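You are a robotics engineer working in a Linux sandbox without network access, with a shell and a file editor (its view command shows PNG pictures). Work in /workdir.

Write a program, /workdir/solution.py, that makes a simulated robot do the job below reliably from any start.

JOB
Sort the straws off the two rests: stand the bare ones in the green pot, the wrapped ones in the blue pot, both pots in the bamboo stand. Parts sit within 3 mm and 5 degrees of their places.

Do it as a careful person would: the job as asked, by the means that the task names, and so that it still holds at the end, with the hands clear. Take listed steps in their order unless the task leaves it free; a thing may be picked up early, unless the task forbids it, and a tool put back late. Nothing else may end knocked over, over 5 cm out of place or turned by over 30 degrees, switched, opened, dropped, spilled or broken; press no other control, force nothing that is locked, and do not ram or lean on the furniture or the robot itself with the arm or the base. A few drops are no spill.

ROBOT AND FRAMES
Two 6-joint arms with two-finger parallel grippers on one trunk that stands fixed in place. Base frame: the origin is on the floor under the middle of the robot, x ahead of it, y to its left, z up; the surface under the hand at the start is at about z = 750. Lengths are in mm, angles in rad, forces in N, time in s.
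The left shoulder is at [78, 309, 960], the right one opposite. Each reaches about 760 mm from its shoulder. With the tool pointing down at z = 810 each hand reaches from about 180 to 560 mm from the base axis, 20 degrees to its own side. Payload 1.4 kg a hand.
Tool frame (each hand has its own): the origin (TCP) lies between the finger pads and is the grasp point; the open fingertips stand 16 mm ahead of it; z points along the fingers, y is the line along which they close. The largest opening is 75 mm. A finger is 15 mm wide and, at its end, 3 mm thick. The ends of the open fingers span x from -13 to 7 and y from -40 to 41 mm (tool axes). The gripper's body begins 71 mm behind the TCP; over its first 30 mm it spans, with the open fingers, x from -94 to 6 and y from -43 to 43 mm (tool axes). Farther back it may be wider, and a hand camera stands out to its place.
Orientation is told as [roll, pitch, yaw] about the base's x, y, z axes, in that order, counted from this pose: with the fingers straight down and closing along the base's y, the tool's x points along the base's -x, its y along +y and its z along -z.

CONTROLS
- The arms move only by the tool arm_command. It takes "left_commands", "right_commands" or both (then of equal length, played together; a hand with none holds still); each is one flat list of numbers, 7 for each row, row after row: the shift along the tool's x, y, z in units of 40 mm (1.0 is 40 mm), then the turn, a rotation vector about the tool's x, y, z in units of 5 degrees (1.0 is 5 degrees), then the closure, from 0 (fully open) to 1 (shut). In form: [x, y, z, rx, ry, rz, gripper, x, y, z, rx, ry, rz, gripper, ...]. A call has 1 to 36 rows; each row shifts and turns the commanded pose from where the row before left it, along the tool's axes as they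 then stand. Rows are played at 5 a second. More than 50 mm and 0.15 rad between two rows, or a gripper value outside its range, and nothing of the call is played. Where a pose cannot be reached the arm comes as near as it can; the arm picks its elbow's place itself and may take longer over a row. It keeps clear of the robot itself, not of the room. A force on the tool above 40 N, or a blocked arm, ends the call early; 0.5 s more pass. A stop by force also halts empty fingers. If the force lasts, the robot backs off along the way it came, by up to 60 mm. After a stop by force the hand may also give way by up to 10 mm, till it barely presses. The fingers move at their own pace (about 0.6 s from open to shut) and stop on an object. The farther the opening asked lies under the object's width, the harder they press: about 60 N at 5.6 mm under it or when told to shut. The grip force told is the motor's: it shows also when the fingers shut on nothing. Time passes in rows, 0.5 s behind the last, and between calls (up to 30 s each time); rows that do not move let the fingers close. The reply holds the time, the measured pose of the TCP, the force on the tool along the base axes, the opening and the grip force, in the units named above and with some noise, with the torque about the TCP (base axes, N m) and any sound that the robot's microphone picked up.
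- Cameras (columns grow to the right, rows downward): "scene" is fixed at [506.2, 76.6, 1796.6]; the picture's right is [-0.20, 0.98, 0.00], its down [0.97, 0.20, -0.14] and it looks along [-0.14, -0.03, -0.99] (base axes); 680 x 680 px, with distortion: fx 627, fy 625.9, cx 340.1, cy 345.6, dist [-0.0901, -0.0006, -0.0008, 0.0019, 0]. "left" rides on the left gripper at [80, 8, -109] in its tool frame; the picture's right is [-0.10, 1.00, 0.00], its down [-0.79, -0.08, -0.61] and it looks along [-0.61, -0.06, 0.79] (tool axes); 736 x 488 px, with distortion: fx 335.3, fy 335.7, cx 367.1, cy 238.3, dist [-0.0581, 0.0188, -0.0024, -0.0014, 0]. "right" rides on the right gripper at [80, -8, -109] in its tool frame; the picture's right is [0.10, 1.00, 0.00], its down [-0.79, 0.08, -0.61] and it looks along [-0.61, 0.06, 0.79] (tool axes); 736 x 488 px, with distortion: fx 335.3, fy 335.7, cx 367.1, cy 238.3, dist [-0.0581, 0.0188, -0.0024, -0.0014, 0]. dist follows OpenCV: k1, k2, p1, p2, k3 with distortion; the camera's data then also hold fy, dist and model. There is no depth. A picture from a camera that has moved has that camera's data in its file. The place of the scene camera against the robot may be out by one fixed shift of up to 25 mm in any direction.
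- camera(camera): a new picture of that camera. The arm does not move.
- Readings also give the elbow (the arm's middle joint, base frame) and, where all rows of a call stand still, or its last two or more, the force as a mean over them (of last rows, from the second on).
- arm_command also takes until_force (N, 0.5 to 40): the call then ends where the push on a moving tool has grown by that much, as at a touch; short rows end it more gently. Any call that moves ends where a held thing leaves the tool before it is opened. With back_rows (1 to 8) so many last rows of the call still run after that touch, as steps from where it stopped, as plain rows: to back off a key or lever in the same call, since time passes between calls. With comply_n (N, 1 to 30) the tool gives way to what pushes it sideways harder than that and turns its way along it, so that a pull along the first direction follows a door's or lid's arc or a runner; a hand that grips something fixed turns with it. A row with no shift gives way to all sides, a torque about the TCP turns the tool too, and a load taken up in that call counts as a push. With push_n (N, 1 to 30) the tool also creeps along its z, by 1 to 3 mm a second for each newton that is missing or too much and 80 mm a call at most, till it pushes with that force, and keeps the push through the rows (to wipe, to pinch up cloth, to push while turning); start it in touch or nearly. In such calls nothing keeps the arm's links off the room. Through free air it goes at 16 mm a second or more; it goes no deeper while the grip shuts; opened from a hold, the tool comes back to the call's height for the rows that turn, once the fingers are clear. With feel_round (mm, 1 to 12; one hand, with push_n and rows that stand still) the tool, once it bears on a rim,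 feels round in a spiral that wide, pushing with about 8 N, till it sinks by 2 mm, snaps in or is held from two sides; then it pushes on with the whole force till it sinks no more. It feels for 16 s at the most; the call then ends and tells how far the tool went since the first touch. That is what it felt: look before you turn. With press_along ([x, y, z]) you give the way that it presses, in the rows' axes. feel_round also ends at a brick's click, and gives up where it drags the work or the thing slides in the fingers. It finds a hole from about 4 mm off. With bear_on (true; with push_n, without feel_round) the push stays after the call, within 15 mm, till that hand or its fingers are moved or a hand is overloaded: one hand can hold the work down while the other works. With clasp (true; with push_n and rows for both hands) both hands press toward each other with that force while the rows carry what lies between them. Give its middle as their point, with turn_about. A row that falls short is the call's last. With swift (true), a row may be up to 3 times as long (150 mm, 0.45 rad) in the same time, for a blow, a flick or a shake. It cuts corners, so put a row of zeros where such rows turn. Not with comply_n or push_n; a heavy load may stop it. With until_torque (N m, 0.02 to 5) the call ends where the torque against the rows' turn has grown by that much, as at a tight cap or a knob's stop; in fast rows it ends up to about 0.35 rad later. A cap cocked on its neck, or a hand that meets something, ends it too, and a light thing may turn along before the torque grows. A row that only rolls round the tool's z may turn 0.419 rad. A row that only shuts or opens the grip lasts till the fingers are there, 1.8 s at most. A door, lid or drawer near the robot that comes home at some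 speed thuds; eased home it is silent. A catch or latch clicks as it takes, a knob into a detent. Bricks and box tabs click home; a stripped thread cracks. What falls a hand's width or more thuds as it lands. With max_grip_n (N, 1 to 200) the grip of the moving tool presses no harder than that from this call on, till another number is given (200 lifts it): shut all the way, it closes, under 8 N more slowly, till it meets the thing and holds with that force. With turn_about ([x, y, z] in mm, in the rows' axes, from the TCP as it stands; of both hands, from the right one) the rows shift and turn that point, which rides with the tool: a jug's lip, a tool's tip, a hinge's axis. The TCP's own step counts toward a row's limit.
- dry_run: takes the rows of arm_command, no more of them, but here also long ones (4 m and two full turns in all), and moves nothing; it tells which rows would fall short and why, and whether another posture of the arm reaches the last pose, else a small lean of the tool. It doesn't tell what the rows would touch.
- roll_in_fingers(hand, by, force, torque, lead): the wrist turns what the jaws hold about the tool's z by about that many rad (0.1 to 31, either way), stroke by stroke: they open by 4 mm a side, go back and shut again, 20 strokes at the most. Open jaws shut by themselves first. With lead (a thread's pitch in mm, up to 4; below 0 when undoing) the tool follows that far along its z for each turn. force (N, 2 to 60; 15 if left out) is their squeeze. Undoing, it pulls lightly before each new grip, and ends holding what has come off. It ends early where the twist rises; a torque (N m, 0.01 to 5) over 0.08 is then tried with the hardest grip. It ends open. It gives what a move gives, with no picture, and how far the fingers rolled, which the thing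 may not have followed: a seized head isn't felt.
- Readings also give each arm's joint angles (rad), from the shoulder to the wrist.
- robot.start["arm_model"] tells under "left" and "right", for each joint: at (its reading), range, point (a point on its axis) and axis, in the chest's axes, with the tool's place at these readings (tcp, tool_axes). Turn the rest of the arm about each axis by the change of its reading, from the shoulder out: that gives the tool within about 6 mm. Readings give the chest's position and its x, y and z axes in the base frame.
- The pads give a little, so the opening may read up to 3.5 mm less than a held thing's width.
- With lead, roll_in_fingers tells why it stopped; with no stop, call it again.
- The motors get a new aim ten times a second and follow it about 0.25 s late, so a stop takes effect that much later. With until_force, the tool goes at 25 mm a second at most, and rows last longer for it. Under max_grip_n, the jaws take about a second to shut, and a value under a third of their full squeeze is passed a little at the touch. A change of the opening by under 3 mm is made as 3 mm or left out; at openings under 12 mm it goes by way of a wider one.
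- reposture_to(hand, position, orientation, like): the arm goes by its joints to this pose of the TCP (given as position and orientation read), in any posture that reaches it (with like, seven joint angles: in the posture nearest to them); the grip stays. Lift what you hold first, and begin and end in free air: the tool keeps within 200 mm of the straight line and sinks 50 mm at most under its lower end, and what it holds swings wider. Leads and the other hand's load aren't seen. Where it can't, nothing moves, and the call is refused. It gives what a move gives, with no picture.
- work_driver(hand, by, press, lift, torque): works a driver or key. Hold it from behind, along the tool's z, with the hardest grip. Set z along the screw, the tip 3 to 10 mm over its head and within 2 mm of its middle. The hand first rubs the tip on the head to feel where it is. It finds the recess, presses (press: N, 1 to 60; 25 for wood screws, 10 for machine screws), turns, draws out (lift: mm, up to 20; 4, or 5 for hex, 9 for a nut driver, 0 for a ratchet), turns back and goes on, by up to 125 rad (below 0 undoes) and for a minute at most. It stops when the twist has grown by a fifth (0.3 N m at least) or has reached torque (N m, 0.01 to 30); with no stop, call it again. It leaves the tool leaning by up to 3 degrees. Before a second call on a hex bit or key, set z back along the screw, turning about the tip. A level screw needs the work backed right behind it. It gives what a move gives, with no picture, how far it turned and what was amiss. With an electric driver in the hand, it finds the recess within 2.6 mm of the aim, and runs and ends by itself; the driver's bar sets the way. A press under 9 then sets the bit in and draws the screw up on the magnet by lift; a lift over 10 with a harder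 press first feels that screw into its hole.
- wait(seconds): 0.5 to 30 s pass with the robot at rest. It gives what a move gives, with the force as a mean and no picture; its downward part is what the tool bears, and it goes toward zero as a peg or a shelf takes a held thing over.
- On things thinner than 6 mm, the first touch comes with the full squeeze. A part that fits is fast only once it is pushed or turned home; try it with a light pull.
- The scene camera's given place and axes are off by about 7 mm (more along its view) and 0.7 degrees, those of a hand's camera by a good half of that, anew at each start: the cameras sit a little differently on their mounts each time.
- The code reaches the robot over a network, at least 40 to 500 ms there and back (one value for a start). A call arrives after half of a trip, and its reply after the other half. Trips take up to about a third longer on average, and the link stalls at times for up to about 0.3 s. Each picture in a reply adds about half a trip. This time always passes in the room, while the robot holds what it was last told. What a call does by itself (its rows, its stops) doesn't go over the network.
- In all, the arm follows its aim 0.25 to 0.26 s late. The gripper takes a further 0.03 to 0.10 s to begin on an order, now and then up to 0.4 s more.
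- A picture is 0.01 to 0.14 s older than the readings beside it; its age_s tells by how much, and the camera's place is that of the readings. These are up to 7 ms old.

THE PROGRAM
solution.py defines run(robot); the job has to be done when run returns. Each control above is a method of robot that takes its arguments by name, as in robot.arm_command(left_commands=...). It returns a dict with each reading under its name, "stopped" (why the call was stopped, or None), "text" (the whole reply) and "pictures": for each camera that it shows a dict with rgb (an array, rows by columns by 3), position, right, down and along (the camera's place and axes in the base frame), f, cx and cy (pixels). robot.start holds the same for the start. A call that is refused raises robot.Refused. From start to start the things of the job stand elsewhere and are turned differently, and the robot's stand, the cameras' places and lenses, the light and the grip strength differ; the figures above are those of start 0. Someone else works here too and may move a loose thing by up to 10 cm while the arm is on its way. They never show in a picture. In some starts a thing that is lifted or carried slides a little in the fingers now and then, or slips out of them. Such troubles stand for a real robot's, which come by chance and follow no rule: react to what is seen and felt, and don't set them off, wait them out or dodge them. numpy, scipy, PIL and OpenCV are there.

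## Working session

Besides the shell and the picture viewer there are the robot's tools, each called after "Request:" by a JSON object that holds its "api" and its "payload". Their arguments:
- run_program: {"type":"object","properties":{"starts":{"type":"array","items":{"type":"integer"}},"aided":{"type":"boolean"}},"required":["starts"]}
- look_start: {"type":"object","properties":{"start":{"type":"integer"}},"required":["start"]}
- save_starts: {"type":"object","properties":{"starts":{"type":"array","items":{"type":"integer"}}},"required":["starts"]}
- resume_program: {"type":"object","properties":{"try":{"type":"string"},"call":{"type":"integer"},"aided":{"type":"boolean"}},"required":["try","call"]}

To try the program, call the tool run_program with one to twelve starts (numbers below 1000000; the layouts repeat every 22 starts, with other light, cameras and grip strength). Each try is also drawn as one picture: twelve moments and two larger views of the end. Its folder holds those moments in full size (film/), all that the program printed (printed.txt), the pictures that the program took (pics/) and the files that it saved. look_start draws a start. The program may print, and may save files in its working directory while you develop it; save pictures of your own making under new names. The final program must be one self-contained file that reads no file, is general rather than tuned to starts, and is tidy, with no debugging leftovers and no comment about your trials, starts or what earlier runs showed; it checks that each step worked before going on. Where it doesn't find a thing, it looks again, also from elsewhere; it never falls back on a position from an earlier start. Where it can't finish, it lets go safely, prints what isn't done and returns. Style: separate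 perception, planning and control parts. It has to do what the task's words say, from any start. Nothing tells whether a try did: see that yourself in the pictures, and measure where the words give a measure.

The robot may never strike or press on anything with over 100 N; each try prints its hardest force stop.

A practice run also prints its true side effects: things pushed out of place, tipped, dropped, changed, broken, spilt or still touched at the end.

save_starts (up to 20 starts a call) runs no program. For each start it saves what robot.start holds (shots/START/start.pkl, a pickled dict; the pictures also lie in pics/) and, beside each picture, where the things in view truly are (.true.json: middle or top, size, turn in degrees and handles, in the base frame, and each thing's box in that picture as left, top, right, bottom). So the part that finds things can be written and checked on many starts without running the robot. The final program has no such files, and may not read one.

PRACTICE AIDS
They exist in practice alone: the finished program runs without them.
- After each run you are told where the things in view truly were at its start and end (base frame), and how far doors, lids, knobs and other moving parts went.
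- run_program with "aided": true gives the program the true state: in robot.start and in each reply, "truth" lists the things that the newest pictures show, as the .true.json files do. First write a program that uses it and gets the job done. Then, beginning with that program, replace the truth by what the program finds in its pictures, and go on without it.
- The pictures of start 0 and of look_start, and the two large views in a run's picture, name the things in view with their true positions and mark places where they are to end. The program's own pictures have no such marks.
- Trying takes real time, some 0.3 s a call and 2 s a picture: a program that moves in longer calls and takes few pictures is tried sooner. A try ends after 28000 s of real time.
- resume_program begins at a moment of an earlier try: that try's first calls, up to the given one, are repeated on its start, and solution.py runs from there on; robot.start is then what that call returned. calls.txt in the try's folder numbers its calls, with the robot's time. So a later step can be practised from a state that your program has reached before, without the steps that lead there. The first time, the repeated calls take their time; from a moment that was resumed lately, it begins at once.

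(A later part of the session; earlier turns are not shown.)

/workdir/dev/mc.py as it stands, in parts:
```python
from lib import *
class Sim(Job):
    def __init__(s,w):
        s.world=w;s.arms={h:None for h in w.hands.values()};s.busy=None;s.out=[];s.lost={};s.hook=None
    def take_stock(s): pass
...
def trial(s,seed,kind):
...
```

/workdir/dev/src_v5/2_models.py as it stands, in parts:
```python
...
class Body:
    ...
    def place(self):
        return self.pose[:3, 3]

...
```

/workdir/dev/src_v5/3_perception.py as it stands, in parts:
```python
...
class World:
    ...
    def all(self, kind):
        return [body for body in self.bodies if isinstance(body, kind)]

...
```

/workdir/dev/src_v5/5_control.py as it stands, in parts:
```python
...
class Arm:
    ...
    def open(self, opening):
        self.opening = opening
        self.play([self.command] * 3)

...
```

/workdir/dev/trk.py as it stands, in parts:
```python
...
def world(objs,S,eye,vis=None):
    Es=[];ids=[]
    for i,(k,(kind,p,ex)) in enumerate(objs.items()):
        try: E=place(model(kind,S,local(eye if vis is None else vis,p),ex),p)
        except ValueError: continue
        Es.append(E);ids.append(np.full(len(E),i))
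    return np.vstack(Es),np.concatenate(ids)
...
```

```bash
cd /workdir/dev; cat src/5_control.py; sed -n 1,300p src/6_task.py
```

```text
# ============================================================================
# Control: moving the arms and working the grippers
# ============================================================================


class Trouble(Exception):
    """A step did not work out."""


class Arm:
    """Turns true poses into rows of arm_command, and closes the loop on the readings."""

    def __init__(self, robot, world, name):
        self.robot, self.world, self.name = robot, world, name
        self.hand, self.camera = world.hands[name], world.cameras[name]
        self.command = read_pose(robot.start, name)
        self.opening = FULL_OPENING  # as commanded

    def play(self, poses, **options):
        """Send commanded poses, one to a row; raise Trouble if the robot stops early."""
        for first in range(0, len(poses), 36):
            rows = []
            for pose in poses[first:first + 36]:
                twist = to_twist(inverse(self.command) @ pose)
                rows += [*(twist[3:] / 40), *(twist[:3] / (5 * DEG)), 1 - self.opening / FULL_OPENING]
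                self.command = pose
            try:
                reply = self.robot.arm_command(**{self.name + "_commands": [float(x) for x in rows]}, **options)
                fault = reply["stopped"] or "leant on" in reply["text"] and "it touched something"
            except self.robot.Refused as refusal:
                reply, fault = self.robot.wait(seconds=0.5), refusal
            self.world.note(reply)
            measured = read_pose(reply, self.name)
            lag = to_twist(inverse(measured) @ self.command)
            if fault or np.linalg.norm(lag[3:]) > 10 or np.linalg.norm(lag[:3]) > 3 * DEG:
                self.command = measured
            if fault:
                raise Trouble(f"the {self.name} arm stopped: {fault}")

    def _commanded(self, joints):
        return arm_frames(self.hand.side, joints)[3]

    @staticmethod
    def _shares(first, second, pace):
        """Shares of a stretch, easing in and out, with about the pace in mm to a row."""
        twist = to_twist(inverse(first) @ second)
        count = int(np.ceil(max(np.linalg.norm(twist[3:]), 330 * np.linalg.norm(twist[:3])) / pace)) + 1
        even = np.arange(1, count + 1) / count
        return (even + even * even * (3 - 2 * even)) / 2

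    def travel(self, postures, pace=28.0):
        """Go through the postures, straight in joint space."""
        poses, start = [], ideal_joints(self.hand.side, self.command)
        start = self.hand.joints if start is None else start
        for goal in postures:
            shares = self._shares(self._commanded(start), self._commanded(goal), pace)
            while True:
                stretch = [self._commanded(start + share * (goal - start)) for share in shares]
                steps = np.array([to_twist(inverse(a) @ b) for a, b in zip([self._commanded(start)] + stretch, stretch)])
                if np.linalg.norm(steps[:, 3:], axis=1).max() < 44 and np.linalg.norm(steps[:, :3], axis=1).max() < 0.135:
                    break
                shares = np.interp(np.linspace(0, len(shares), len(shares) + 4)[1:], np.arange(len(shares) + 1), np.r_[0, shares])
            poses += stretch + stretch[-1:]
            start = goal
        self.play(poses)

    def glide(self, *goals, pace=16.0, **options):
        """Move the tool in straight lines through true poses, keeping the present lead of the command."""
        lead = inverse(self._commanded(self.hand.joints)) @ self.command
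        poses, start = [], self.command
        for goal in goals:
            joints = solve_joints(self.hand.side, goal, self.hand.state, margin=0.0)
            if joints is None:
                raise Trouble(f"the {self.name} arm cannot reach its goal")
            end = self._commanded(joints) @ lead
            poses += [between(start, end, share) for share in self._shares(start, end, pace)] + [end]
            start = end
        self.play(poses, **options)

    def miss(self, goal):
        """How far the tool truly is from a pose: shift along the tool's axes and turn."""
        twist = to_twist(inverse(self.hand.pose) @ goal)
        return twist[3:], np.linalg.norm(twist[:3])

    def settle(self, goal, tolerance):
        """Correct the tool's pose until it is within the tolerance; never push on against something."""
        for attempt in range(4):
            offset, angle = self.miss(goal)
            if (abs(offset) < tolerance).all() and angle < 1.5 * DEG:
                break
            if attempt > 1 and np.linalg.norm(offset) > 8:
                raise Trouble(f"the {self.name} arm is held back")
            self.glide(goal)

    def open(self, opening):
        self.opening = opening
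        self.play([self.command] * 3)

    def shut(self, opening, force):
        self.opening = opening
        self.play([self.command] * 5, max_grip_n=force)

    def holds(self, thing):
        """Whether the fingers press on something of that thing's width."""
        low, high = (4.5, 10.0) if isinstance(thing, Straw) else (50.0, 73.0)
        return self.hand.grip > 1 and self.opening < self.hand.opening and low < self.hand.opening < high


# ============================================================================
# Looking about: both arms and the cameras at work together
# ============================================================================


class Crew:
    """Both arms and the cameras: pictures, moves through free air, and taking stock of the things."""

    def __init__(self, robot):
        self.robot, self.world = robot, World(robot.start)
        self.arms = {hand: Arm(robot, self.world, name) for name, hand in self.world.hands.items()}
        self.start_view = View(robot.start["pictures"]["scene"], self.world.cameras["scene"])
        self.start_cover = cover(self.world, self.start_view)
        self.baseline = None
        self.lost = {False: 0, True: 0}  # bare and wrapped straws whose place is not known
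        self.shaken = False  # whether there was a trouble since stock was last taken

    def view(self, name):
        return View(self.robot.camera(camera=name)["pictures"][name], self.world.cameras[name])

    def look(self, name, *needed):
        """Fit the estimate to a new picture, and check that all things are in their places."""
        view = self.view(name)
        self.verify(self.world.observe(view), needed)
        return view

    def verify(self, shares, needed):
        """Seek the things that a view missed with the scene camera. Raise Trouble if one has gone from its place."""
        doubtful = [thing for thing, share in shares.items() if share < FOUND and not isinstance(thing.parent, Hand)
                    and (thing in needed or not isinstance(thing, Straw))]
        second = self.world.observe(self.view("scene")) if doubtful else {}
        for thing in doubtful:
            if second.get(thing, thing not in needed) < FOUND:
                raise Trouble(f"the {thing.name} is not where it was")

    def regard(self, arm, observer, thing, slip, target):
        """Measure with both hands' cameras how a thing lies in the fingers, and where its target is."""
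        self.check_grip(arm, thing)
        shares = fit_held(self.world, self.view(arm.name), self.view(observer.name), thing, slip)
        self.verify(shares, [target])

    def check_pots(self, arm):
        """Raise Trouble if the scene camera or the other hand's should show a standing pot, and neither does."""
        pots, missed = [pot for pot in self.world.all(Pot) if pot.parent is None and pot.colour], set()
        for name in ("scene", self.world.other(arm.hand).name):
            shares = self.world.probe(self.view(name), pots) if pots else {}
            pots = [pot for pot in pots if shares.get(pot, 0) < FOUND]
            missed = (missed | set(shares)) & set(pots)
        for pot in missed:
            raise Trouble(f"the {pot.name} is not where it was")

    def check_grip(self, arm, thing):
        if not arm.holds(thing):
            raise Trouble(f"the {thing.name} slipped out of the {arm.name} hand")

    def room(self, arm, *later):
        """The room of an arm as it is now, and with the other arm in some later poses."""
        other, thing = self.world.other(arm.hand), self.world.held(arm.hand)
        postures = [other.joints] + [solve_joints(other.side, pose, other.state, margin=0.0) for pose in later]
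        return Room(self.world, arm.hand, max(arm.hand.opening, arm.opening),
                    NO_LOAD if thing is None else load_cloud(thing, thing.state),
                    other_postures=[joints for joints in postures if joints is not None])

    def move(self, arm, pose):
        self.assume(arm, solve_joints(arm.hand.side, pose, arm.hand.state, margin=0.0))

    def assume(self, arm, posture):
        """Go to a posture; on the way down among the pots, stop now and then to see that they are still in place."""
        room = self.room(arm)
        route = None if posture is None else room.route(posture)
        if route is None:
            raise Trouble(f"the {arm.name} arm has no free way")
        for count, leg in enumerate(room.legs(route)):
            if count and not self.shaken:
                self.check_pots(arm)
            arm.travel(leg)

    def park(self, arm):
        if abs(parking(arm.hand) - arm.hand.joints).max() > 0.1:
            self.assume(arm, parking(arm.hand))

    def park_both(self):
        """An arm whose way is barred goes second."""
        for arm in sorted(self.arms.values(), key=lambda arm: self.room(arm).route(parking(arm.hand)) is None):
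            self.park(arm)

    def watch(self, worker, target, *poses):
        """Set the other arm where it sees the target and is out of the way of the worker's poses."""
        arm = self.arms[self.world.other(worker.hand)]
        arm.opening = FULL_OPENING
        posture = next(viewpoints(self.room(arm, *poses), arm.camera, target, (45, 35, 55), (440, 500, 570),
                                  (25, 40, 10, 55)), None)
        if posture is None:
            self.park(arm)
        elif abs(posture - arm.hand.joints).max() > 0.1:
            self.assume(arm, posture)
        return arm

    def visit(self, arm, target, pitches, distances, swings=(0, 20, -20, 40, -40)):
        """A view of the target by the arm's camera, or None if there is no place for it."""
        posture = next(viewpoints(self.room(arm), arm.camera, target, pitches, distances, swings), None)
        if posture is None:
            return None
        self.assume(arm, posture)
        return self.view(arm.name)

    def tour(self):
        """Views of the table from both hands, each of which goes back to its parking place."""
        for arm in self.arms.values():
            for x, y in ((450, 330), (450, 60), (650, 60), (650, 330)):
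                view = self.visit(arm, np.array([x, arm.hand.side * y, TABLE]), (10, 25, 40), (360, 420))
                if view is not None:
                    yield view
            self.park(arm)

    def calibrate(self):
        """Measure each hand camera's mount by its fingers, which stay sharp in a mean of pictures from several poses."""
        for arm in self.arms.values():
            pictures, side = [self.view(arm.name).lens], arm.hand.side
            for y, z, heading, pitch in ((330, 1040, 0, 35), (480, 1060, 30, 60)):
                self.move(arm, tool_pose([380, side * y, z], side * heading * DEG, pitch * DEG))
                pictures.append(self.view(arm.name).lens)
            self.park(arm)
            pictures.append(self.view(arm.name).lens)
            mean = dict(pictures[0], rgb=np.mean([picture["rgb"] for picture in pictures], axis=0))
            fingers = self.world.add(Fingers("fingers", np.eye(4), arm.hand), np.zeros(6))
            self.world.observe(View(mean, arm.camera), [fingers])
            self.world.remove(fingers)

    def find(self, thing, scene):
        """Seek a stand, a rest or a pot near its last place, on the whole table, and then with the hands' cameras."""
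        areas = [WORK_AREA]
        if thing in self.world.bodies:
            areas.insert(0, [(value - 130, value + 130) for value in thing.place[:2]])
        if not (any(locate(self.world, scene, thing, area) for area in areas)
                or any(locate(self.world, view, thing) for view in self.tour())):
            raise Trouble(f"the {thing.name} cannot be found")

    def survey(self):
        """Find all things, tell the pots by their colour, and learn the errors of both arms on the way."""
        world, scene = self.world, self.view("scene")
        for kind, name, count in ((Stand, "stand", 1), (Rest, "rest", 2)):
            while len(world.all(kind)) < count:
                self.find(kind(name, None), scene)
        while sum(pot.colour is not None or not pot.tried for pot in world.all(Pot)) < 2:
            self.find(Pot("pot", None), scene)
        self.list_straws(scene, world.all(Rest))
        hidden = cover(world, scene, clutter(world))
        self.baseline = Baseline(scene, hidden)
        self.baseline.extend(self.start_view, hidden | self.start_cover)
        for arm in self.arms.values():
            self.inspect_rest(arm)
            stand, pots = world.all(Stand)[0], np.mean([pot.place for pot in world.all(Pot)[-2:]], axis=0) + 60 * UP
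            for target, pitches, distances in ((stand.place, (10, 20), (330, 380)), (pots, (40,), (400, 450)),
                                               (stand.place, (45,), (380, 420))):
                view = self.visit(arm, target, pitches, distances)
                if view is not None:
                    name_pots(world, view, world.observe(view))
            self.park(arm)
        for pot in world.all(Pot):
            pot.tried = True
        if not {GREEN, BLUE} <= {pot.colour for pot in world.all(Pot)}:
            raise Trouble("the green and the blue pot are not both in sight")

    def inspect_rest(self, arm):
        """Look at the rest on the arm's side from close by."""
        rest = min(self.world.all(Rest), key=lambda rest: stretch(arm.hand, rest.place))
        view = self.visit(arm, rest.place, (5, 15, 25), (330, 380))
        if view is not None and self.world.observe(view).get(rest, 0) >= FOUND:
            self.list_straws(view, [rest])

    def list_straws(self, view, rests):
        """Enter the straws that a view shows in notches where none is known."""
        world, new = self.world, []
        for rest in rests:
            for notch, content in zip(rest.NOTCHES, notch_contents(world, view, rest)):
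                if content in ("bare", "wrapped") and world.in_notch(rest, notch) is None:
                    new.append(world.add(Straw(content == "wrapped", rest.notch_pose(notch), rest), IN_NOTCH))
                    fit_lengthwise(world, view, new[-1], 45)
        shares = world.observe(view) if new else {}
        for straw in new:
            if shares.get(straw, 1) >= FOUND:
                self.enter(straw)
            else:
                world.remove(straw)

    def strike_straws(self, scene):
        """Count as lost the straws that the scene camera does not show in their places."""
        world = self.world
        for rest in world.all(Rest):
            for notch, content in zip(rest.NOTCHES, notch_contents(world, scene, rest)):
                straw = world.in_notch(rest, notch)
                if straw and content and not straw.name.startswith(content):
                    self.lose(straw)
        for thing, share in world.observe(scene).items():
            if isinstance(thing, Straw) and not isinstance(thing.parent, Hand) and share < FOUND:
                self.lose(thing)

    def lose(self, straw):
        self.world.remove(straw)
        self.lost[straw.wrapped] += 1

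    def enter(self, straw):
        self.lost[straw.wrapped] = max(self.lost[straw.wrapped] - 1, 0)

    def take_stock(self):
        """Park the arms, find whatever has moved, and seek the straws that are not in a notch or a pot."""
        world = self.world
        self.park_both()
        scene = self.view("scene")
        standing = [thing for thing in world.all((Stand, Rest, Pot)) if not isinstance(thing.parent, Hand)]
        shares = world.observe(scene, standing)
        for thing in standing:
            if shares.get(thing, 0) < thing.SURE:
                place, covered = thing.place.copy(), cover(world, scene, [thing])
                self.find(thing, scene)
                if self.baseline and not isinstance(thing, Pot) and np.linalg.norm(thing.place - place) > 4:
                    self.baseline.follow(scene, covered, cover(world, scene, [thing]))
        self.strike_straws(scene)
        self.list_straws(scene, world.all(Rest))
        for arm in self.arms.values():
            if any(self.lost.values()):
                self.inspect_rest(arm)
                self.park(arm)
        if self.baseline:
            for wrapped in (True, False):  # in this order, as a wrapped straw's shadow is like a bare straw
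                self.seek_strays(scene, wrapped)
            if not any(self.lost.values()):
                self.baseline.extend(scene, cover(world, scene, clutter(world)))

    def seek_strays(self, scene, wrapped):
        for score, straw in self.baseline.strays(self.world, scene, wrapped, 0.5 if self.lost[wrapped] else 0.0):
            if score < (STRAY_HINT if self.lost[wrapped] else STRAY_PLAIN):
                break
            bed(self.world, scene, straw)
            if self.confirm(straw):
                self.enter(straw)
            else:
                self.world.remove(straw)

    def confirm(self, straw):
        """Look at a stray straw from two sides, to learn how it lies and whether it is one at all."""
        world, arm, shares = self.world, self.arms[nearest_first(self.arms, straw.place)[0]], []
        for way in (1, -1):
            view = self.visit(arm, straw.place, (10, 25, 40), (270, 330, 400), way * np.array([35, 20, 5]))
            if view is not None:
                world.observe(view)
                fit_lengthwise(world, view, straw, 45)
                bed(world, view, straw)
                shares.append(world.observe(view).get(straw, 0))
        self.park(arm)
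        return bool(shares) and np.mean(shares) > FOUND and not runs_along(world, straw)


# ============================================================================
# The task
# ============================================================================

STRAW_WATCH = 125 * UP  # the other hand looks this far above a pot's foot, to see both the pot and the straw
SAME_TROUBLES, ALL_TROUBLES = 3, 25


class Job(Crew):
    """The steps of the job. Each checks its result, and can be begun anew after a trouble."""

    def __init__(self, robot):
        super().__init__(robot)
        self.busy = None  # the hand that last handled a straw
        self.troubles = collections.Counter()

    def pot_for(self, wrapped):
        return next(pot for pot in self.world.all(Pot) if pot.colour == (BLUE if wrapped else GREEN))

    def fill(self, wrapped):
        """Stand all straws of one kind in their pot."""
        world, pot = self.world, self.pot_for(wrapped)
        for arm in self.arms.values():
            if isinstance(world.held(arm.hand), Straw):
                self.deliver(arm, world.held(arm.hand))
        self.arrange()
        for _ in range(40):
            straws = [straw for straw in world.all(Straw) if straw.wrapped == wrapped]
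            if not straws:
                self.take_stock()
                if not any(straw.wrapped == wrapped for straw in world.all(Straw)):
                    return
                continue
            move = choose_straw(world, straws, pot, self.busy)
            if move is not None:
                self.sort(move, pot)
                continue
            near = [other for other in world.all(Pot) if other is not pot and straws[0].distance(other.place[None])[0] < 150]
            move = plan_making_way(world, near + [pot], lambda: plan_straw(world, straws[0], pot, list(self.arms), 10))
            if move is None:
                raise Trouble(f"a {straws[0].name} is out of reach")
            self.move_pot(move)

    def arrange(self):
        """Bring pots that have straws to take within easy reach of both arms."""
        world = self.world
```

```bash
cd /workdir/dev; sed -n 300,600p src/6_task.py; cat lib.py harness.py
```

```text
        world = self.world
        pots = sorted((self.pot_for(wrapped) for wrapped in (False, True)), key=lambda pot: -pot.place[0])
        for _ in range(4):
            far = [pot for pot in pots if max(stretch(hand, pot.place) for hand in self.arms) > EASY_STRETCH
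                   and any(self.pot_for(straw.wrapped) is pot for straw in world.all(Straw))]
            move = far and (plan_staging(world, far) or plan_making_way(
                world, [pot for pot in pots if pot not in far], lambda: plan_staging(world, far), far))
            if not move:
                return
            self.move_pot(move)

    def sort(self, move, pot):
        world, straw, arm = self.world, move.straw, self.arms[move.hand]
        self.busy, arm.opening = arm.hand, STRAW_OPENING
        straw.tries += 1
        self.watch(arm, pot.place + STRAW_WATCH, straw_view(move.grasp), move.goal)
        self.move(arm, straw_view(move.grasp))
        view = self.look(arm.name) if straw.parent is None else self.look(arm.name, straw, straw.parent)
        fit_lengthwise(world, view, straw, 20)
        move = plan_straw(world, straw, pot, [arm.hand], 5)
        if move is None:
            raise Trouble(f"a {straw.name} cannot be grasped")
        self.take_straw(arm, straw, move.grasp)
        if move.berth is None:
            self.deliver(arm, straw)
        else:
            self.lay(arm, straw, move.berth)

    def take_straw(self, arm, straw, grasp):
        self.move(arm, above(grasp, 30))
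        arm.glide(above(grasp, 17), pace=10)
        arm.settle(above(grasp, 17), (3, 1, 3))
        arm.glide(grasp, pace=8)
        arm.settle(grasp, (2.5, 1.5, 1.5))
        arm.shut(5.0, 8)
        if not arm.holds(straw):
            raise Trouble(f"the grasp of a {straw.name} failed")
        self.world.put(straw, arm.hand.pose @ pinched(inverse(arm.hand.pose) @ straw.pose), IN_FINGERS, arm.hand)
        arm.glide(above(grasp, 12), above(grasp, 60), pace=14)
        self.check_grip(arm, straw)

    def deliver(self, arm, straw):
        """Stand a held straw in its pot; put it down again if that cannot be done."""
        world, pot = self.world, self.pot_for(straw.wrapped)
        for attempt in range(4):
            way = plan_insertion(world, arm.hand, straw, straw.state, pot, 0)
            if way is None:
                self.lay(arm, straw)
                raise Trouble(f"the {pot.name} is out of reach")
            offset, angle = arm.miss(way.clear)
            if attempt and np.linalg.norm(offset) < 30 and angle < 10 * DEG:
                break
            observer = self.watch(arm, pot.place + STRAW_WATCH, way.clear, way.release)
            self.move(arm, way.clear)
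            self.regard(arm, observer, straw, SLIP_OF_STRAW, pot)
        try:
            arm.glide(way.mouth, pace=18)
            self.check_pots(arm)
            arm.glide(way.release, pace=18)
            if arm.holds(straw):
                self.regard(arm, observer, straw, SLIP_OF_STRAW / 2, pot)
                if not enters(straw, pot):
                    raise Trouble(f"a {straw.name} missed the {pot.name}")
        except Trouble:
            arm.glide(way.mouth, way.clear)
            raise
        slipped = not arm.holds(straw)
        arm.open(STRAW_OPENING)
        world.remove(straw)
        pot.straws.append(straw)
        world.loosen(pot, NUDGE)
        arm.glide(way.away)
        if slipped:
            raise Trouble(f"a {straw.name} slipped out over the {pot.name}")

    def lay(self, arm, straw, *berth):
        """Lay a held straw in the berth, or else in the first place that the arm can reach with it.

        One that lies so badly in the fingers that there is no such place is left to swing level as it touches down.
        """
        for swing in (0, PLAIN_LEAN - footward(straw.state)[1]):
            straw.state = turn("y", swing) @ straw.state
            places = itertools.chain(berth, resting_places(self.world, arm.hand, straw))
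            if any(self.lay_at(arm, straw, *place) for place in places):
                return
        raise Trouble(f"there is no place for the {straw.name}")

    def lay_at(self, arm, straw, rest, target):
        """Lay a held straw on a rest or, with none, on the table. Tell whether the arm could reach the target."""
        world, room = self.world, Room(self.world, arm.hand, STRAW_OPENING)
        pose, frame = laying(room, straw.state, target, 2), rest or world.all(Stand)[0]
        if pose is None:
            return False
        local = inverse(frame.pose) @ target
        self.move(arm, above(pose, 30))
        self.check_grip(arm, straw)
        world.loosen(straw, SLIP_OF_STRAW / 3)
        self.look(arm.name, rest)
        pose = laying(room, straw.state, frame.pose @ local, 1)
        if pose is None:
            return False
        arm.settle(above(pose, 12), (2, 1, 3))
        arm.glide(pose, pace=8)
        self.check_grip(arm, straw)
        arm.open(STRAW_OPENING)
        world.put(straw, frame.pose @ local, IN_NOTCH, rest)
        arm.glide(above(pose, 12), above(pose, 45))
        if rest is None:
            self.lose(straw)
        return True

    def seats(self):
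        return dict(zip((self.pot_for(False), self.pot_for(True)), self.world.all(Stand)[0].holes()))

    def seat(self):
        """Stand both pots in the holes; one that sits too near its hole's wall is set a second time."""
        self.unload()
        for _ in range(6):
            places = {pot: hole for pot, hole in self.seats().items() if not sits(pot, hole, 2.3 if pot.sets < 2 else 3)}
            if not places:
                return
            plan = functools.partial(plan_seating, self.world, places)
            move = plan() or plan_making_way(self.world, self.world.all(Pot), plan)
            if move is None:
                raise Trouble("no hand can bring a pot to the stand")
            self.move_pot(move)
            move.pot.sets += move.place is places.get(move.pot)

    def move_pot(self, move):
        arm, pot, origin = self.arms[move.hand], move.pot, move.pot.place.copy()
        arm.opening = FULL_OPENING
        observer = self.watch(arm, move.place + 50 * UP, move.hold, move.goal, *pot_approach(move.goal))
        self.take_pot(arm, pot, move.hold)
        try:
            self.bring_pot(arm, observer, pot, move.place)
        except Trouble:
            if pot.parent is arm.hand and arm.holds(pot):
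                self.bring_pot(arm, observer, pot, origin)
            raise

    def take_pot(self, arm, pot, hold):
        world, relative = self.world, shift(*-pot.place) @ hold
        self.move(arm, pot_approach(hold)[0])
        self.look(arm.name, pot)
        for pose in pot_approach(shift(*pot.place) @ relative)[1:]:
            arm.glide(pose)
            self.look(arm.name, pot)
        hold = shift(*pot.place) @ relative
        arm.settle(backed_off(hold, POT_STANDOFF), (2, 0.8, 2))
        arm.glide(backed_off(hold, 28), pace=8)
        arm.settle(backed_off(hold, 28), (2, 0.8, 2))
        arm.glide(hold, pace=8)
        arm.settle(hold, (2.5, 1.5, 2.5))
        arm.shut(0.0, 4)
        if not arm.holds(pot):
            raise Trouble(f"the grasp of the {pot.name} failed")
        world.put(pot, arm.hand.pose @ pinched(inverse(arm.hand.pose) @ pot.pose), IN_FINGERS, arm.hand)
        pot.squeeze = arm.hand.opening / (2 * pot.radius(POT_GRIP_HEIGHT))

    def bring_pot(self, arm, observer, pot, place):
        """Carry a held pot low to the place, set it down and draw back."""
        lifted = raised(arm.hand.pose, max(TABLE + POT_LIFT - pot.place[2], 0))
        arm.glide(lifted, pace=8)
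        arm.settle(lifted, 3)
        self.check_grip(arm, pot)
        carry = plan_carry(self.world, arm.hand, pot, pot.state, lifted, place, 2)
        if carry is None:
            raise Trouble(f"there is no way for the {pot.name}")
        arm.glide(*carry[1], pace=12)
        self.lower_pot(arm, observer, pot, place, bearing(carry[2][:3, 2]))
        arm.open(FULL_OPENING)
        self.set_free(pot)
        way_out = pot_approach(arm.hand.pose)
        arm.glide(way_out[1], pace=8)
        self.look(arm.name, pot)
        self.look(observer.name, pot)
        self.move(arm, way_out[0])

    def lower_pot(self, arm, observer, pot, place, heading):
        """Lower a held pot in steps, centring it by sight before each, until it is seen to stand at the place."""
        stand, in_stand = self.world.all(Stand)[0], place[2] > TABLE + 4
        for _ in range(3):
            self.regard(arm, observer, pot, SLIP_OF_POT, stand)
            for height in (27, 9, -1) if in_stand else (9, -1):
                if in_stand:
                    place = min(stand.holes(), key=lambda hole: np.linalg.norm(hole - place))
                hold = pot_setting(Room(self.world, arm.hand, FULL_OPENING), pot.state, place, heading)
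                arm.settle(raised(hold, pot.place[2] - place[2]), (1.2, 0.7, 1.2))
                arm.glide(raised(hold, height), pace=6)
                self.regard(arm, observer, pot, SLIP_OF_POT / 3, stand)
                if in_stand and pot.place[2] > place[2] + height + 8:
                    break
            else:
                if np.linalg.norm(pot.place - place) < (8 if in_stand else 15):
                    return
            arm.glide(raised(arm.hand.pose, TABLE + POT_LIFT - pot.place[2]), pace=8)
        raise Trouble(f"the {pot.name} does not go down into its place")

    def set_free(self, pot):
        upright = shift(*pot.place[:2], ground_height(self.world, pot.place))
        self.world.put(pot, upright, SET_DOWN, source=self.world.all(Stand)[0])
        pot.squeeze = 1.0

    def unload(self):
        """Put down the straws that the hands still hold."""
        for hand, arm in self.arms.items():
            if isinstance(self.world.held(hand), Straw):
                self.lay(arm, self.world.held(hand))

    def free_hands(self):
        """Note what has left the hands, set a held pot down, and draw the hands out from among the things."""
        world = self.world
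        for hand, arm in self.arms.items():
            thing = world.held(hand)
            if isinstance(thing, Straw) and not arm.holds(thing):
                self.lose(thing)
            elif isinstance(thing, Pot):
                if arm.holds(thing):
                    with contextlib.suppress(Trouble):
                        arm.glide(raised(hand.pose, ground_height(world, thing.place) - thing.place[2]), pace=6)
                self.set_free(thing)
            if world.held(hand) is None and arm.opening < STRAW_OPENING:
                arm.open(FULL_OPENING if hand.opening > STRAW_OPENING or isinstance(thing, Pot) else STRAW_OPENING)
            if hand.place[2] < TABLE + 60:
                arm.glide(raised(hand.pose, 12), above(hand.pose, 50), pace=10)
            elif any(pot.distance(hand.place[None])[0] < 10 for pot in world.all(Pot)):
                arm.glide(pot_approach(hand.pose)[1], pace=8)

    def persist(self, step, *arguments):
        """Try a step until it works, or until a trouble keeps coming back with no headway. Tell whether it worked."""
        while True:
            try:
                if self.shaken:
                    self.free_hands()
                    self.take_stock()
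                    self.shaken = False
                step(*arguments)
                return True
            except Trouble as trouble:
                print("Trouble:", trouble)
                case = str(trouble), sum(len(pot.straws) for pot in self.world.all(Pot))
                self.troubles[case] += 1
                self.shaken = True
                if self.troubles[case] >= SAME_TROUBLES or sum(self.troubles.values()) >= ALL_TROUBLES:
                    return False

    def stand_down(self):
        """Leave nothing in the hands, and park them."""
        for step in [self.free_hands, self.unload] + [functools.partial(self.park, arm) for arm in self.arms.values()]:
            try:
                step()
            except Trouble as trouble:
                print("Trouble:", trouble)

    def faults(self):
        """What is not done, in words."""
        faults = [f"a {straw.name} is not in its pot" for straw in self.world.all(Straw)]
        faults += [f"{count} {Straw(wrapped, None).name}(s) not found" for wrapped, count in self.lost.items() if count]
        return faults + [f"the {pot.name} is not in the stand" for pot, hole in self.seats().items() if not sits(pot, hole, 3)]

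    def work(self):
        """Do the job, and once more whatever the last look shows to be undone. Tell what is still not done."""
        self.persist(self.calibrate)
        if not self.persist(self.survey):
            return ["the things of the job were not all found"]
        for _ in range(2):
            for wrapped in (False, True, False, True):  # a straw that was hemmed in may be free the second time
                left = any(straw.wrapped == wrapped for straw in self.world.all(Straw))
                if left and not self.persist(self.fill, wrapped):
                    self.stand_down()
            self.persist(self.seat)
            if not self.persist(self.take_stock):
                return self.faults() + ["the result could not be checked"]
            if not self.faults():
                break
        return self.faults()


def run(robot):
    job = Job(robot)
    faults = job.work()
    job.stand_down()
    print("Not done: " + "; ".join(faults) + "." if faults else "Done.")
import sys,glob,pickle,json,time
sys.path.insert(0,'/workdir/dev')
for f in sorted(glob.glob('/workdir/dev/src/*.py')): exec(compile(open(f).read(),f,'exec'))
np.set_printoptions(precision=2,suppress=True,linewidth=170)
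from lv import montage,loadlog
def load(s): return pickle.load(open(f'/workdir/shots/{s}/start.pkl','rb'))
from trk import truth
def draw(world,view,bodies=None):
    im=np.clip(view.lens['rgb'],0,255).astype(np.uint8)[:,:,::-1].copy()
    o=Outline(world,view,bodies or world.things());d,f=world._nearest_edges(view,o,np.full(len(o.pixels),3.))
    for p,g in zip(o.pixels,f&(abs(d)<1.3)): cv2.circle(im,tuple((p*8).astype(int)),9,(0,255,0) if g else (0,0,255),-1,cv2.LINE_AA,3)
    return im
STANDS={0:(445,20),4:(395,-80),5:(495,-30),6:(495,-130),9:(445,-30),10:(495,-80),11:(495,-30),13:(495,-30),16:(445,20),17:(445,-130),21:(445,-30)}
RESTS={7:[(412,225,-90)],10:[(562,-325,-95)],11:[(565,-270,-95)],12:[(410,190,-90)],18:[(490,190,-90)],19:[(385,180,-90)],20:[(480,150,-90)]}
def trueworld(s):
    d=load(s);w=World(d);tr=truth(s%22)
    for h in w.hands.values(): h.joints=solve_joints(h.side,tool_pose([200,h.side*540,1000],h.side*60*DEG,10*DEG),NO_ERROR)
    if 'stand' not in tr: tr['stand']=('stand',np.r_[STANDS[s%22],-np.pi/2],None)
    for x,y,a in RESTS.get(s%22,[]): tr['restL' if y>0 else 'restR']=('rest',np.array([x,y,a*DEG]),None)
    for k,(kind,p,ex) in tr.items():
        T=shift(p[0],p[1],TABLE)@turn('z',p[2])
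        b=w.add({'stand':Stand,'rest':Rest}.get(kind,Pot)(k,T),ON_TABLE)
        if kind=='rest':
            for u,c in zip(Rest.NOTCHES,'bwbbwb' if k=='restL' else 'wbwbbw'): w.add(Straw(c=='w',shift(u,0,Rest.STRAW_HEIGHT)@turn('x',np.pi/2),b),ON_TABLE)
        if kind in('green','blue'): b.colour=GREEN if kind=='green' else BLUE
    return w
def undump(d):
    w=World.__new__(World);w.covariance=d['cov'].copy();w.random=np.random.default_rng(0);w.bodies=[]
    for k,v in d['bodies']:
        b=Straw(v['wrapped'],None) if k=='Straw' else globals()[k].__new__(globals()[k]);vars(b).update(v);w.bodies.append(b)
    for b in w.bodies:
        if isinstance(b.parent,int): b.parent=w.bodies[b.parent]
        if isinstance(b,Pot): b.straws=[Straw(x,None) for x in b.straws]
    w.hands={b.name:b for b in w.bodies if isinstance(b,Hand)}
    w.cameras={b.name.split()[0]:b for b in w.bodies if type(b) is Body}
    return w
def at(L,i):
    w=undump(L[i]['world']);c,p=next(iter(L[i]['pictures'].items()));return w,View(p,w.cameras[c])
import pickle,sys,traceback,time,copy
np.set_printoptions(precision=1,suppress=True,linewidth=170)
LOG=open('dev.txt','w')
def log(*a): print(*a,file=LOG,flush=True)
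LIMIT=900
class Tap:
    def __init__(s,robot):
        s.r=robot;s.start=robot.start;s.Refused=robot.Refused;s.log=[];s.truth=None;s.job=None;s.rec('start',{},robot.start)
    def rec(s,name,args,r):
        d={k:v for k,v in r.items() if k!='pictures'};d['pictures']={}
        for c,p in r.get('pictures',{}).items():
            p=dict(p);p['png']=cv2.imencode('.png',p.pop('rgb'))[1];d['pictures'][c]=p
        d['call']=name;d['args']=args;s.log.append(d)
        if s.job and r.get('pictures'): d['world']=dump(s.job.world)
        if 'truth' in r and r['pictures']: s.truth=r['truth']+(s.log[-2].get('truth',[]) if len(s.log)>1 and s.log[-2]['pictures'] else [])
        extra=[l for l in r['text'].split('\n') if not l.startswith(('left_','right_','clock','chest','truth','left joints','right joints','hardest press','stops so far')) and l.strip()]
        if name=='arm_command' and (extra or r['stopped']): log('   #',len(s.log)-1,r['stopped'],extra)
    def __getattr__(s,name):
        def f(**a):
            if len(s.log)>LIMIT: raise RuntimeError('call limit')
            r=getattr(s.r,name)(**a);s.rec(name,a,r);return r
        return f
def dump(w):
    B=list(w.bodies)
    return dict(cov=w.covariance.copy(),bodies=[(type(b).__name__,{k:(B.index(v) if k=='parent' and v in B else [x.wrapped for x in v] if k=='straws' else copy.copy(v)) for k,v in vars(b).items() if k!='parts'}) for b in B])
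def wrap(cls,name,before=None,after=None):
    f=getattr(cls,name)
    def g(s,*a,**k):
        if before: before(s,*a,**k)
        r=f(s,*a,**k)
        if after: after(s,r,*a,**k)
        return r
    setattr(cls,name,g)
_run=run
def run(robot):
    tap=Tap(robot);N=lambda:len(tap.log)-1
    def near(b,T=None):
        T=T or tap.truth
        if not T: return ''
        c=apply(b.pose,[0,0,74.2]) if isinstance(b,Pot) else b.place
        k='paper pot' if isinstance(b,Pot) else 'sleeved' if b.wrapped else 'bare'
        t=min([x for x in T if k in x['name']],key=lambda x:np.linalg.norm(x['centre']-c),default=None)
        return '' if t is None else 'true-est %s tilt %d/%.1f'%(t['centre']-c,min(t['tilt'],180-t['tilt']),np.arccos(min(1,abs(b.axis[2])))/DEG)
    def looked(s,sh,needed):
        held=[t for t in s.world.things() if isinstance(t.parent,Hand)]
        show=[t for t in sh if t in needed or t in held or sh[t]<FOUND]
        log(' ',N(),*tap.log[-1]['pictures'],' '.join('%s%s=%.2f'%('*'*(t in held),t.name.replace(' ','_'),sh[t]) for t in show),*[('lean %.1f '%(footward(t.state)[1]/DEG) if isinstance(t,Straw) and t in held else '')+near(t) for t in held+[t for t in needed if isinstance(t,(Pot,Straw))]])
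    wrap(Job,'__init__',after=lambda s,r,*a:setattr(tap,'job',s))
    wrap(Crew,'verify',before=looked)
    wrap(World,'probe',after=lambda s,r,v,b:log('   probe',N(),v.camera.name,*['%s=%.2f'%(t.name[0],x) for t,x in r.items()]))
    wrap(Job,'sort',before=lambda s,m,p:log('SORT',N(),m.hand.name,m.straw.name,'drop',m.drop,'relay'*bool(m.berth),'t=%.0f'%time.process_time()))
    wrap(Arm,'shut',after=lambda s,r,*a:log('  shut',N(),s.hand.opening,tap.log[-1][s.name+'_finger_force']))
    wrap(Job,'move_pot',before=lambda s,m:log('POT',N(),m.pot.name,m.hand.name,m.place),after=lambda s,r,m:log('  placed',apply(m.pot.pose,[0,0,74.2])-[0,0,74.2]-min([m.place] if m.place[2]<754 else s.world.all(Stand)[0].holes(),key=lambda h:np.linalg.norm(h-m.place))))
    wrap(Crew,'take_stock',before=lambda s:log('STOCK',N()),after=lambda s,r:log('  stock',len(s.world.all(Straw)),s.lost))
    wrap(Crew,'confirm',after=lambda s,r,st:log('  stray',N(),st.name,st.place,r,near(st)))
    wrap(Crew,'find',after=lambda s,r,t,v:log('  found',t.name,t.place))
    wrap(Job,'free_hands',before=lambda s:log('RECOVER',N()))
    _T=Trouble.__init__
    Trouble.__init__=lambda s,m:(_T(s,m),log('TROUBLE',N(),m))[0]
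    sc=Baseline.strays
    def sc2(*a):
        for x,t in sc(*a): log('  cand',a[3],'%.1f'%x,t.place[:2].round());yield x,t
    Baseline.strays=sc2
    if 'inject' in globals(): inject(tap)
    try: _run(tap)
    except Exception: log(traceback.format_exc());print(traceback.format_exc()[-600:])
    finally:
        log('cpu %.0f calls %d'%(time.process_time(),N()));pickle.dump(tap.log,open('log.pkl','wb'))
```

```bash
cd /workdir/dev; python - <<'E'
s=open('mc.py').read()
s=s.replace("s.arms={h:None for h in w.hands.values()}","s.arms={h:types.SimpleNamespace(hand=h) for h in w.hands.values()}").replace("from lib import *","from lib import *\nimport types")
open('mc.py','w').write(s)
E
export OMP_NUM_THREADS=1 OPENBLAS_NUM_THREADS=1
python mc.py n 0 11 > /tmp/m0.txt 2>&1 &
python mc.py n 11 22 > /tmp/m1.txt 2>&1 ; wait; cat /tmp/m0.txt /tmp/m1.txt
```

```text
0 0 ok  l0/38 l0/38 l0/38 l0/38 r5/38 r5/38 r5/38 r5/44 r5/44 r10/50 l0/38 l0/38 Bl@67 Gr@67 11s
1 1 ok  l0/38 l0/38 l0/38 l5/38 r5/38 r10/38 r15/44 r5/44 r10/50 r20/62 l0/38 R l0/44 Gr@67 Bl@67 14s
2 2 ok  l0/38 l0/38 l0/38 l0/38 r5/38 r5/38 r10/38 r5/44 r10/44 r15/56 l0/38 l0/38 Gr@67 Bl@67 11s
3 3 ok  r0/38 r0/38 r0/38 l5/38 l10/38 l10/38 l15/44 l5/44 l15/56 r0/38 r0/38 r5/44 Gr@67 Bl@67 10s
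4 4 ok  l0/38 l0/38 l0/38 l5/38 r0/38 r0/38 r5/38 r0/38 r0/38 r5/38 l0/38 l5/38 Gr@70 Bl@67 11s
5 5 ok  r15/44 r15/44 r15/44 l25/56 l25/56 l25/56 l25/56 r15/50 r15/50 r15/50 R l15/62 R l15/62 Gr@67 Bl@67 17s
6 6 ok  B[723   0]r@64 G[ 639 -144]r@64 l10/44 l10/44 l15/50 l20/56 r10/38 R r5/44 R r5/44 r10/44 r15/56 l10/44 l15/56 R r0/44 Gr@64 Bl@67 22s
7 7 ok  l0/38 l0/38 l0/38 r5/38 r5/38 r5/38 R l0/44 l0/38 r5/44 r10/44 r10/44 R l0/44 Gr@70 Bl@67 19s
8 8 ok  r10/38 r10/38 r10/38 l10/44 l10/44 l10/44 l15/44 l10/44 l10/50 r10/50 r10/50 r15/56 Bl@67 Gr@70 11s
9 9 ok  r5/38 r5/38 r10/38 l5/38 l5/38 l5/38 l5/38 l5/44 l5/44 r5/44 r5/50 r15/50 Gr@70 Bl@70 11s
10 10 ok  l20/56 l25/56 l25/56 R l15/56 R r15/68 R r15/68 R r15/68 l20/62 l25/62 R r20/56 R r20/56 R r20/56 Gr@64 Bl@67 36s
11 11 ok  G[675 -72]r@64 l15/50 l15/50 l20/56 l20/56 R r20/62 R r20/62 R r20/62 l15/62 R l10/50 R r20/62 R r20/62 R r20/62 Gr@67 Bl@67 36s
12 12 ok  l0/38 l0/38 l0/38 l0/38 r5/38 r5/38 r5/38 r5/38 r5/38 r10/44 l0/38 l0/38 Gr@67 Bl@70 11s
13 13 ok  G[ 627 -120]r@67 l20/56 l20/56 l20/56 l20/56 R r15/56 R r15/56 R r15/56 l20/62 l20/62 R r15/62 R r15/62 R r15/62 Gr@67 Bl@67 37s
14 14 ok  r5/38 r5/38 r10/38 l5/38 l5/38 l5/38 l10/44 l5/38 l10/44 r5/44 r5/44 r10/44 Gr@67 Bl@64 11s
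15 15 ok  r5/38 r5/38 r5/38 l10/38 l10/38 l10/38 l15/44 l10/44 l10/50 r5/44 r5/44 r5/44 Gr@67 Bl@67 10s
16 16 ok  r5/38 r5/38 r5/38 l5/38 l5/38 l5/38 l10/38 l5/38 l5/44 r5/38 r5/38 R r0/44 Gr@67 Bl@64 13s
17 17 ok  r5/38 r10/38 r15/44 l20/56 l25/56 l30/50 R l10/50 r5/44 r5/44 r20/62 R l10/56 R l10/56 Gr@67 Bl@67 19s
18 18 ok  B[601 -36]r@64 G[ 565 -168]r@64 r5/38 r10/38 r10/38 l10/38 l15/44 l15/44 l20/56 l10/50 l15/62 r10/44 r10/44 r10/44 Gr@67 Bl@67 22s
19 19 ok  r0/38 r0/38 r0/38 l0/38 l0/38 l0/38 l0/38 l0/38 l0/38 r0/38 r0/38 r0/38 Gr@70 Bl@70 11s
20 20 ok  G[ 553 -216]r@64 r5/38 r10/38 r10/38 l10/44 l15/50 l15/50 l20/56 l10/50 l20/56 r5/44 r10/44 r15/56 Gr@67 Bl@67 12s
21 21 ok  l5/38 l5/38 l5/38 l10/44 r10/38 r15/44 r15/44 r10/50 r10/56 r15/62 l5/44 l5/44 Gr@70 Bl@67 10s
```

```bash
cd /workdir/dev; export OMP_NUM_THREADS=1 OPENBLAS_NUM_THREADS=1
timeout 560 python mc.py p 0 22 > /tmp/m0.txt 2>&1 &
timeout 560 python mc.py p 22 44 > /tmp/m1.txt 2>&1 ; wait; cat /tmp/m0.txt /tmp/m1.txt | cut -c1-230
```

```text
0 0 ok blue [633  70]->[626 121] l0/38 l0/38 l0/38 l15/44 r5/38 r5/38 r5/38 r5/44 r5/44 r10/50 l0/38 R l0/44 Bl@67 Gr@67 14s
1 1 ok green [686 -57]->[740 -74] G[601 -84]r@64 l0/38 l0/38 l0/38 l5/38 r5/38 r10/38 r15/44 r5/44 r10/50 r20/62 l0/38 R l0/44 Gr@67 Bl@67 16s
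2 2 ok blue [627  36]->[599 122] l0/38 l0/38 l0/38 r5/38 r5/38 r10/38 R l0/44 l0/38 r5/44 r10/50 r15/56 R l0/44 Gr@67 Bl@67 19s
3 3 ok blue [695 -21]->[702  68] r0/38 r0/38 r0/38 l5/38 l10/38 l10/38 l15/44 l5/50 l15/62 r5/44 r5/44 r5/44 Gr@67 Bl@67 10s
0 22 ok blue [633  70]->[650 121] l0/38 l0/38 l0/38 l0/38 r5/38 r5/38 r5/38 r5/44 r5/44 r10/44 l0/38 l15/56 Bl@67 Gr@67 11s
1 23 ok green [686 -57]->[ 650 -100] l0/38 l0/38 l0/38 l5/38 r5/38 r10/38 r15/44 r5/44 r10/50 r20/62 l0/38 R l0/44 Gr@70 Bl@67 14s
2 24 ok green [569 -91]->[503 -46] l0/38 l0/38 l0/38 l0/38 r5/38 r5/38 r10/38 r5/44 r10/44 r15/56 l0/38 l0/38 Gr@70 Bl@67 11s
3 25 ok blue [695 -21]->[755 -20] B[709 -24]r@82 r0/38 r0/38 r0/38 l5/38 l10/38 l10/38 l15/44 l5/50 l15/50 r0/38 r0/38 r5/44 Gr@67 Bl@67 10s
4 26 ok blue [579 -26]->[584  27] l0/38 l0/38 l0/38 r0/38 r0/38 r5/38 R l0/44 l0/38 r0/38 r0/38 r5/38 R l0/44 Gr@70 Bl@67 18s
5 27 ok green [648 -75]->[626 -23] r15/44 r15/44 r15/44 R l15/56 R l15/56 R l15/56 R l15/56 R l15/62 R l15/62 B[603  96]l@70 r15/56 r15/56 r15/56 Gr@70 Bl@67 68s
6 28 ok blue [734 -99]->[ 800 -157] B[723   0]r@78 G[ 639 -144]r@64 l10/44 l10/44 l15/50 l20/56 r10/38 R r5/44 R r5/44 r10/44 r15/56 l10/44 l15/56 R r0/44 Gr@64 Bl@67 20s
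7 29 ok green [541 -33]->[602 -23] l0/38 l0/38 l0/38 r5/38 r5/38 r5/38 R l0/44 l0/38 r5/44 r10/44 r10/44 R l0/44 Gr@70 Bl@67 18s
8 30 ok green [665 -51]->[615 -27] r10/38 r10/38 r10/38 l10/38 l10/38 l10/38 l15/44 l10/44 l10/50 r10/50 r10/50 r15/56 Bl@67 Gr@70 11s
9 31 ok blue [683  71]->[759 105] B[685  72]l@70 r5/38 r5/38 r10/38 l5/38 l5/38 l5/38 l5/38 l5/44 l5/44 r5/44 r5/50 r15/50 Gr@70 Bl@70 12s
10 32 ok blue [726  36]->[664   5] l20/56 l25/56 l25/56 R l15/56 R r15/68 R r15/68 R r15/68 l20/62 R l15/62 R r20/62 R r20/62 R r20/62 Gr@64 Bl@70 43s
11 33 ok green [721 -92]->[ 663 -127] l15/44 l15/44 l20/56 l20/56 R r15/62 R r15/62 R r15/62 l15/62 R l10/50 R r20/62 R r20/62 G[627 -72]r@64 R r20/62 Gr@67 Bl@67 40s
12 34 ok green [ 587 -139]->[ 630 -183] l5/38 l5/38 l5/38 l5/38 r5/38 r5/38 r5/38 r5/38 r10/44 l0/38 l0/38 R r0/44 Gr@70 Bl@70 20s
13 35 ok green [ 704 -136]->[ 610 -111] l20/56 l20/56 l20/56 l20/56 R r15/56 R r15/56 R r15/56 l20/62 l20/62 R r15/62 R r15/62 R r15/62 Gr@67 Bl@67 38s
14 36 ok green [ 643 -100]->[567 -43] r5/38 r5/38 r10/38 l5/38 l5/38 l5/38 l10/38 l5/38 l10/44 r5/44 r5/44 r10/50 Gr@67 Bl@64 12s
15 37 ok green [647 -70]->[ 618 -115] r5/38 r5/38 r5/38 l10/44 l10/44 l10/44 l15/44 l10/44 l10/50 r5/44 r5/44 r5/44 Gr@67 Bl@67 11s
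16 38 ok green [609 -40]->[656 -61] r5/38 r5/38 r5/38 l5/38 l5/38 l5/38 l10/44 l5/38 l5/44 r5/38 r5/38 R r0/44 Gr@67 Bl@64 15s
```

```bash
cd /workdir/dev; export OMP_NUM_THREADS=1 OPENBLAS_NUM_THREADS=1; pgrep -af mc.py
cat > mc1.py <<'E'
from mc import *
import signal,traceback,cProfile,pstats
def h(*a): raise KeyboardInterrupt
signal.signal(signal.SIGALRM,h);signal.alarm(int(sys.argv[3]))
_m=Sim.move_pot
def mp(s,m): _m(s,m);print(' ',s.out[-1],flush=True)
Sim.move_pot=mp
_s=Sim.sort
def so(s,m,p): _s(s,m,p);print(' ',s.out[-1],end='',flush=True)
Sim.sort=so
_f=Sim.fill
def fi(s,wr): print('fill',wr,[(t.name,t.place[:2].astype(int)) for t in s.world.all((Pot,Stand,Rest))],flush=True);_f(s,wr)
Sim.fill=fi
n=int(sys.argv[2]);kind={'p':Pot,'r':Rest,'s':Stand,'n':None}[sys.argv[1]]
try: trial(n%22,n,kind)
except KeyboardInterrupt: print(''.join(l for l in traceback.format_exc().splitlines(True) if 'File' in l))
E
python mc1.py p 4 100 > /tmp/m0.txt 2>&1 &
python mc1.py p 39 100 > /tmp/m1.txt 2>&1 ; wait; cat /tmp/m0.txt /tmp/m1.txt | cut -c1-260
```

```text
fill False [('green', array([ 589, -145])), ('blue', array([525, -68])), ('restR', array([ 431, -403])), ('restL', array([423, 195])), ('stand', array([395, -80]))]
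  l0/38  l0/38  l0/38  l5/38  r0/38  r0/38  r5/38fill True [('green', array([ 589, -145])), ('blue', array([525, -68])), ('restR', array([ 431, -403])), ('restL', array([423, 195])), ('stand', array([395, -80]))]
  r0/38  r0/38  r5/38  l0/38  l5/38  File "/workdir/dev/mc1.py", line 15, in <module>
  File "/workdir/dev/mc.py", line 29, in trial
  File "/workdir/dev/src/6_task.py", line 422, in seat
  File "/workdir/dev/src/4_planning.py", line 511, in plan_making_way
  File "/workdir/dev/src/4_planning.py", line 525, in plan_seating
  File "/workdir/dev/src/4_planning.py", line 458, in plan_pot
  File "/workdir/dev/src/4_planning.py", line 437, in pot_holds
  File "/workdir/dev/src/4_planning.py", line 437, in <genexpr>
  File "/workdir/dev/src/4_planning.py", line 118, in gap
  File "/workdir/dev/src/4_planning.py", line 107, in gap_of
  File "/workdir/dev/src/1_geometry.py", line 117, in distance
  File "/workdir/dev/mc1.py", line 3, in h

fill False [('green', array([ 606, -198])), ('blue', array([586, -98])), ('restR', array([ 476, -433])), ('restL', array([523, 109])), ('stand', array([ 445, -130]))]
  r5/38  r10/38  r15/44  l20/50  l25/56  R  l10/50  R  l10/50fill True [('green', array([ 606, -198])), ('blue', array([586, -98])), ('restR', array([ 476, -433])), ('restL', array([523, 109])), ('stand', array([ 445, -130]))]
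  r5/44  r5/44  R  r0/44  R  l10/50  R  l10/50  File "/workdir/dev/mc1.py", line 15, in <module>
  File "/workdir/dev/mc.py", line 29, in trial
  File "/workdir/dev/src/6_task.py", line 422, in seat
  File "/workdir/dev/src/4_planning.py", line 511, in plan_making_way
  File "/workdir/dev/src/4_planning.py", line 525, in plan_seating
  File "/workdir/dev/src/4_planning.py", line 458, in plan_pot
  File "/workdir/dev/src/4_planning.py", line 436, in pot_holds
  File "/workdir/dev/src/4_planning.py", line 138, in admits
  File "/workdir/dev/src/4_planning.py", line 128, in joints
  File "/workdir/dev/src/1_geometry.py", line 184, in solve_joints
  File "/workdir/dev/src/1_geometry.py", line 147, in arm_frames
  File "/workdir/dev/src/1_geometry.py", line 37, in shift
  File "/workdir/dev/mc1.py", line 3, in h
```

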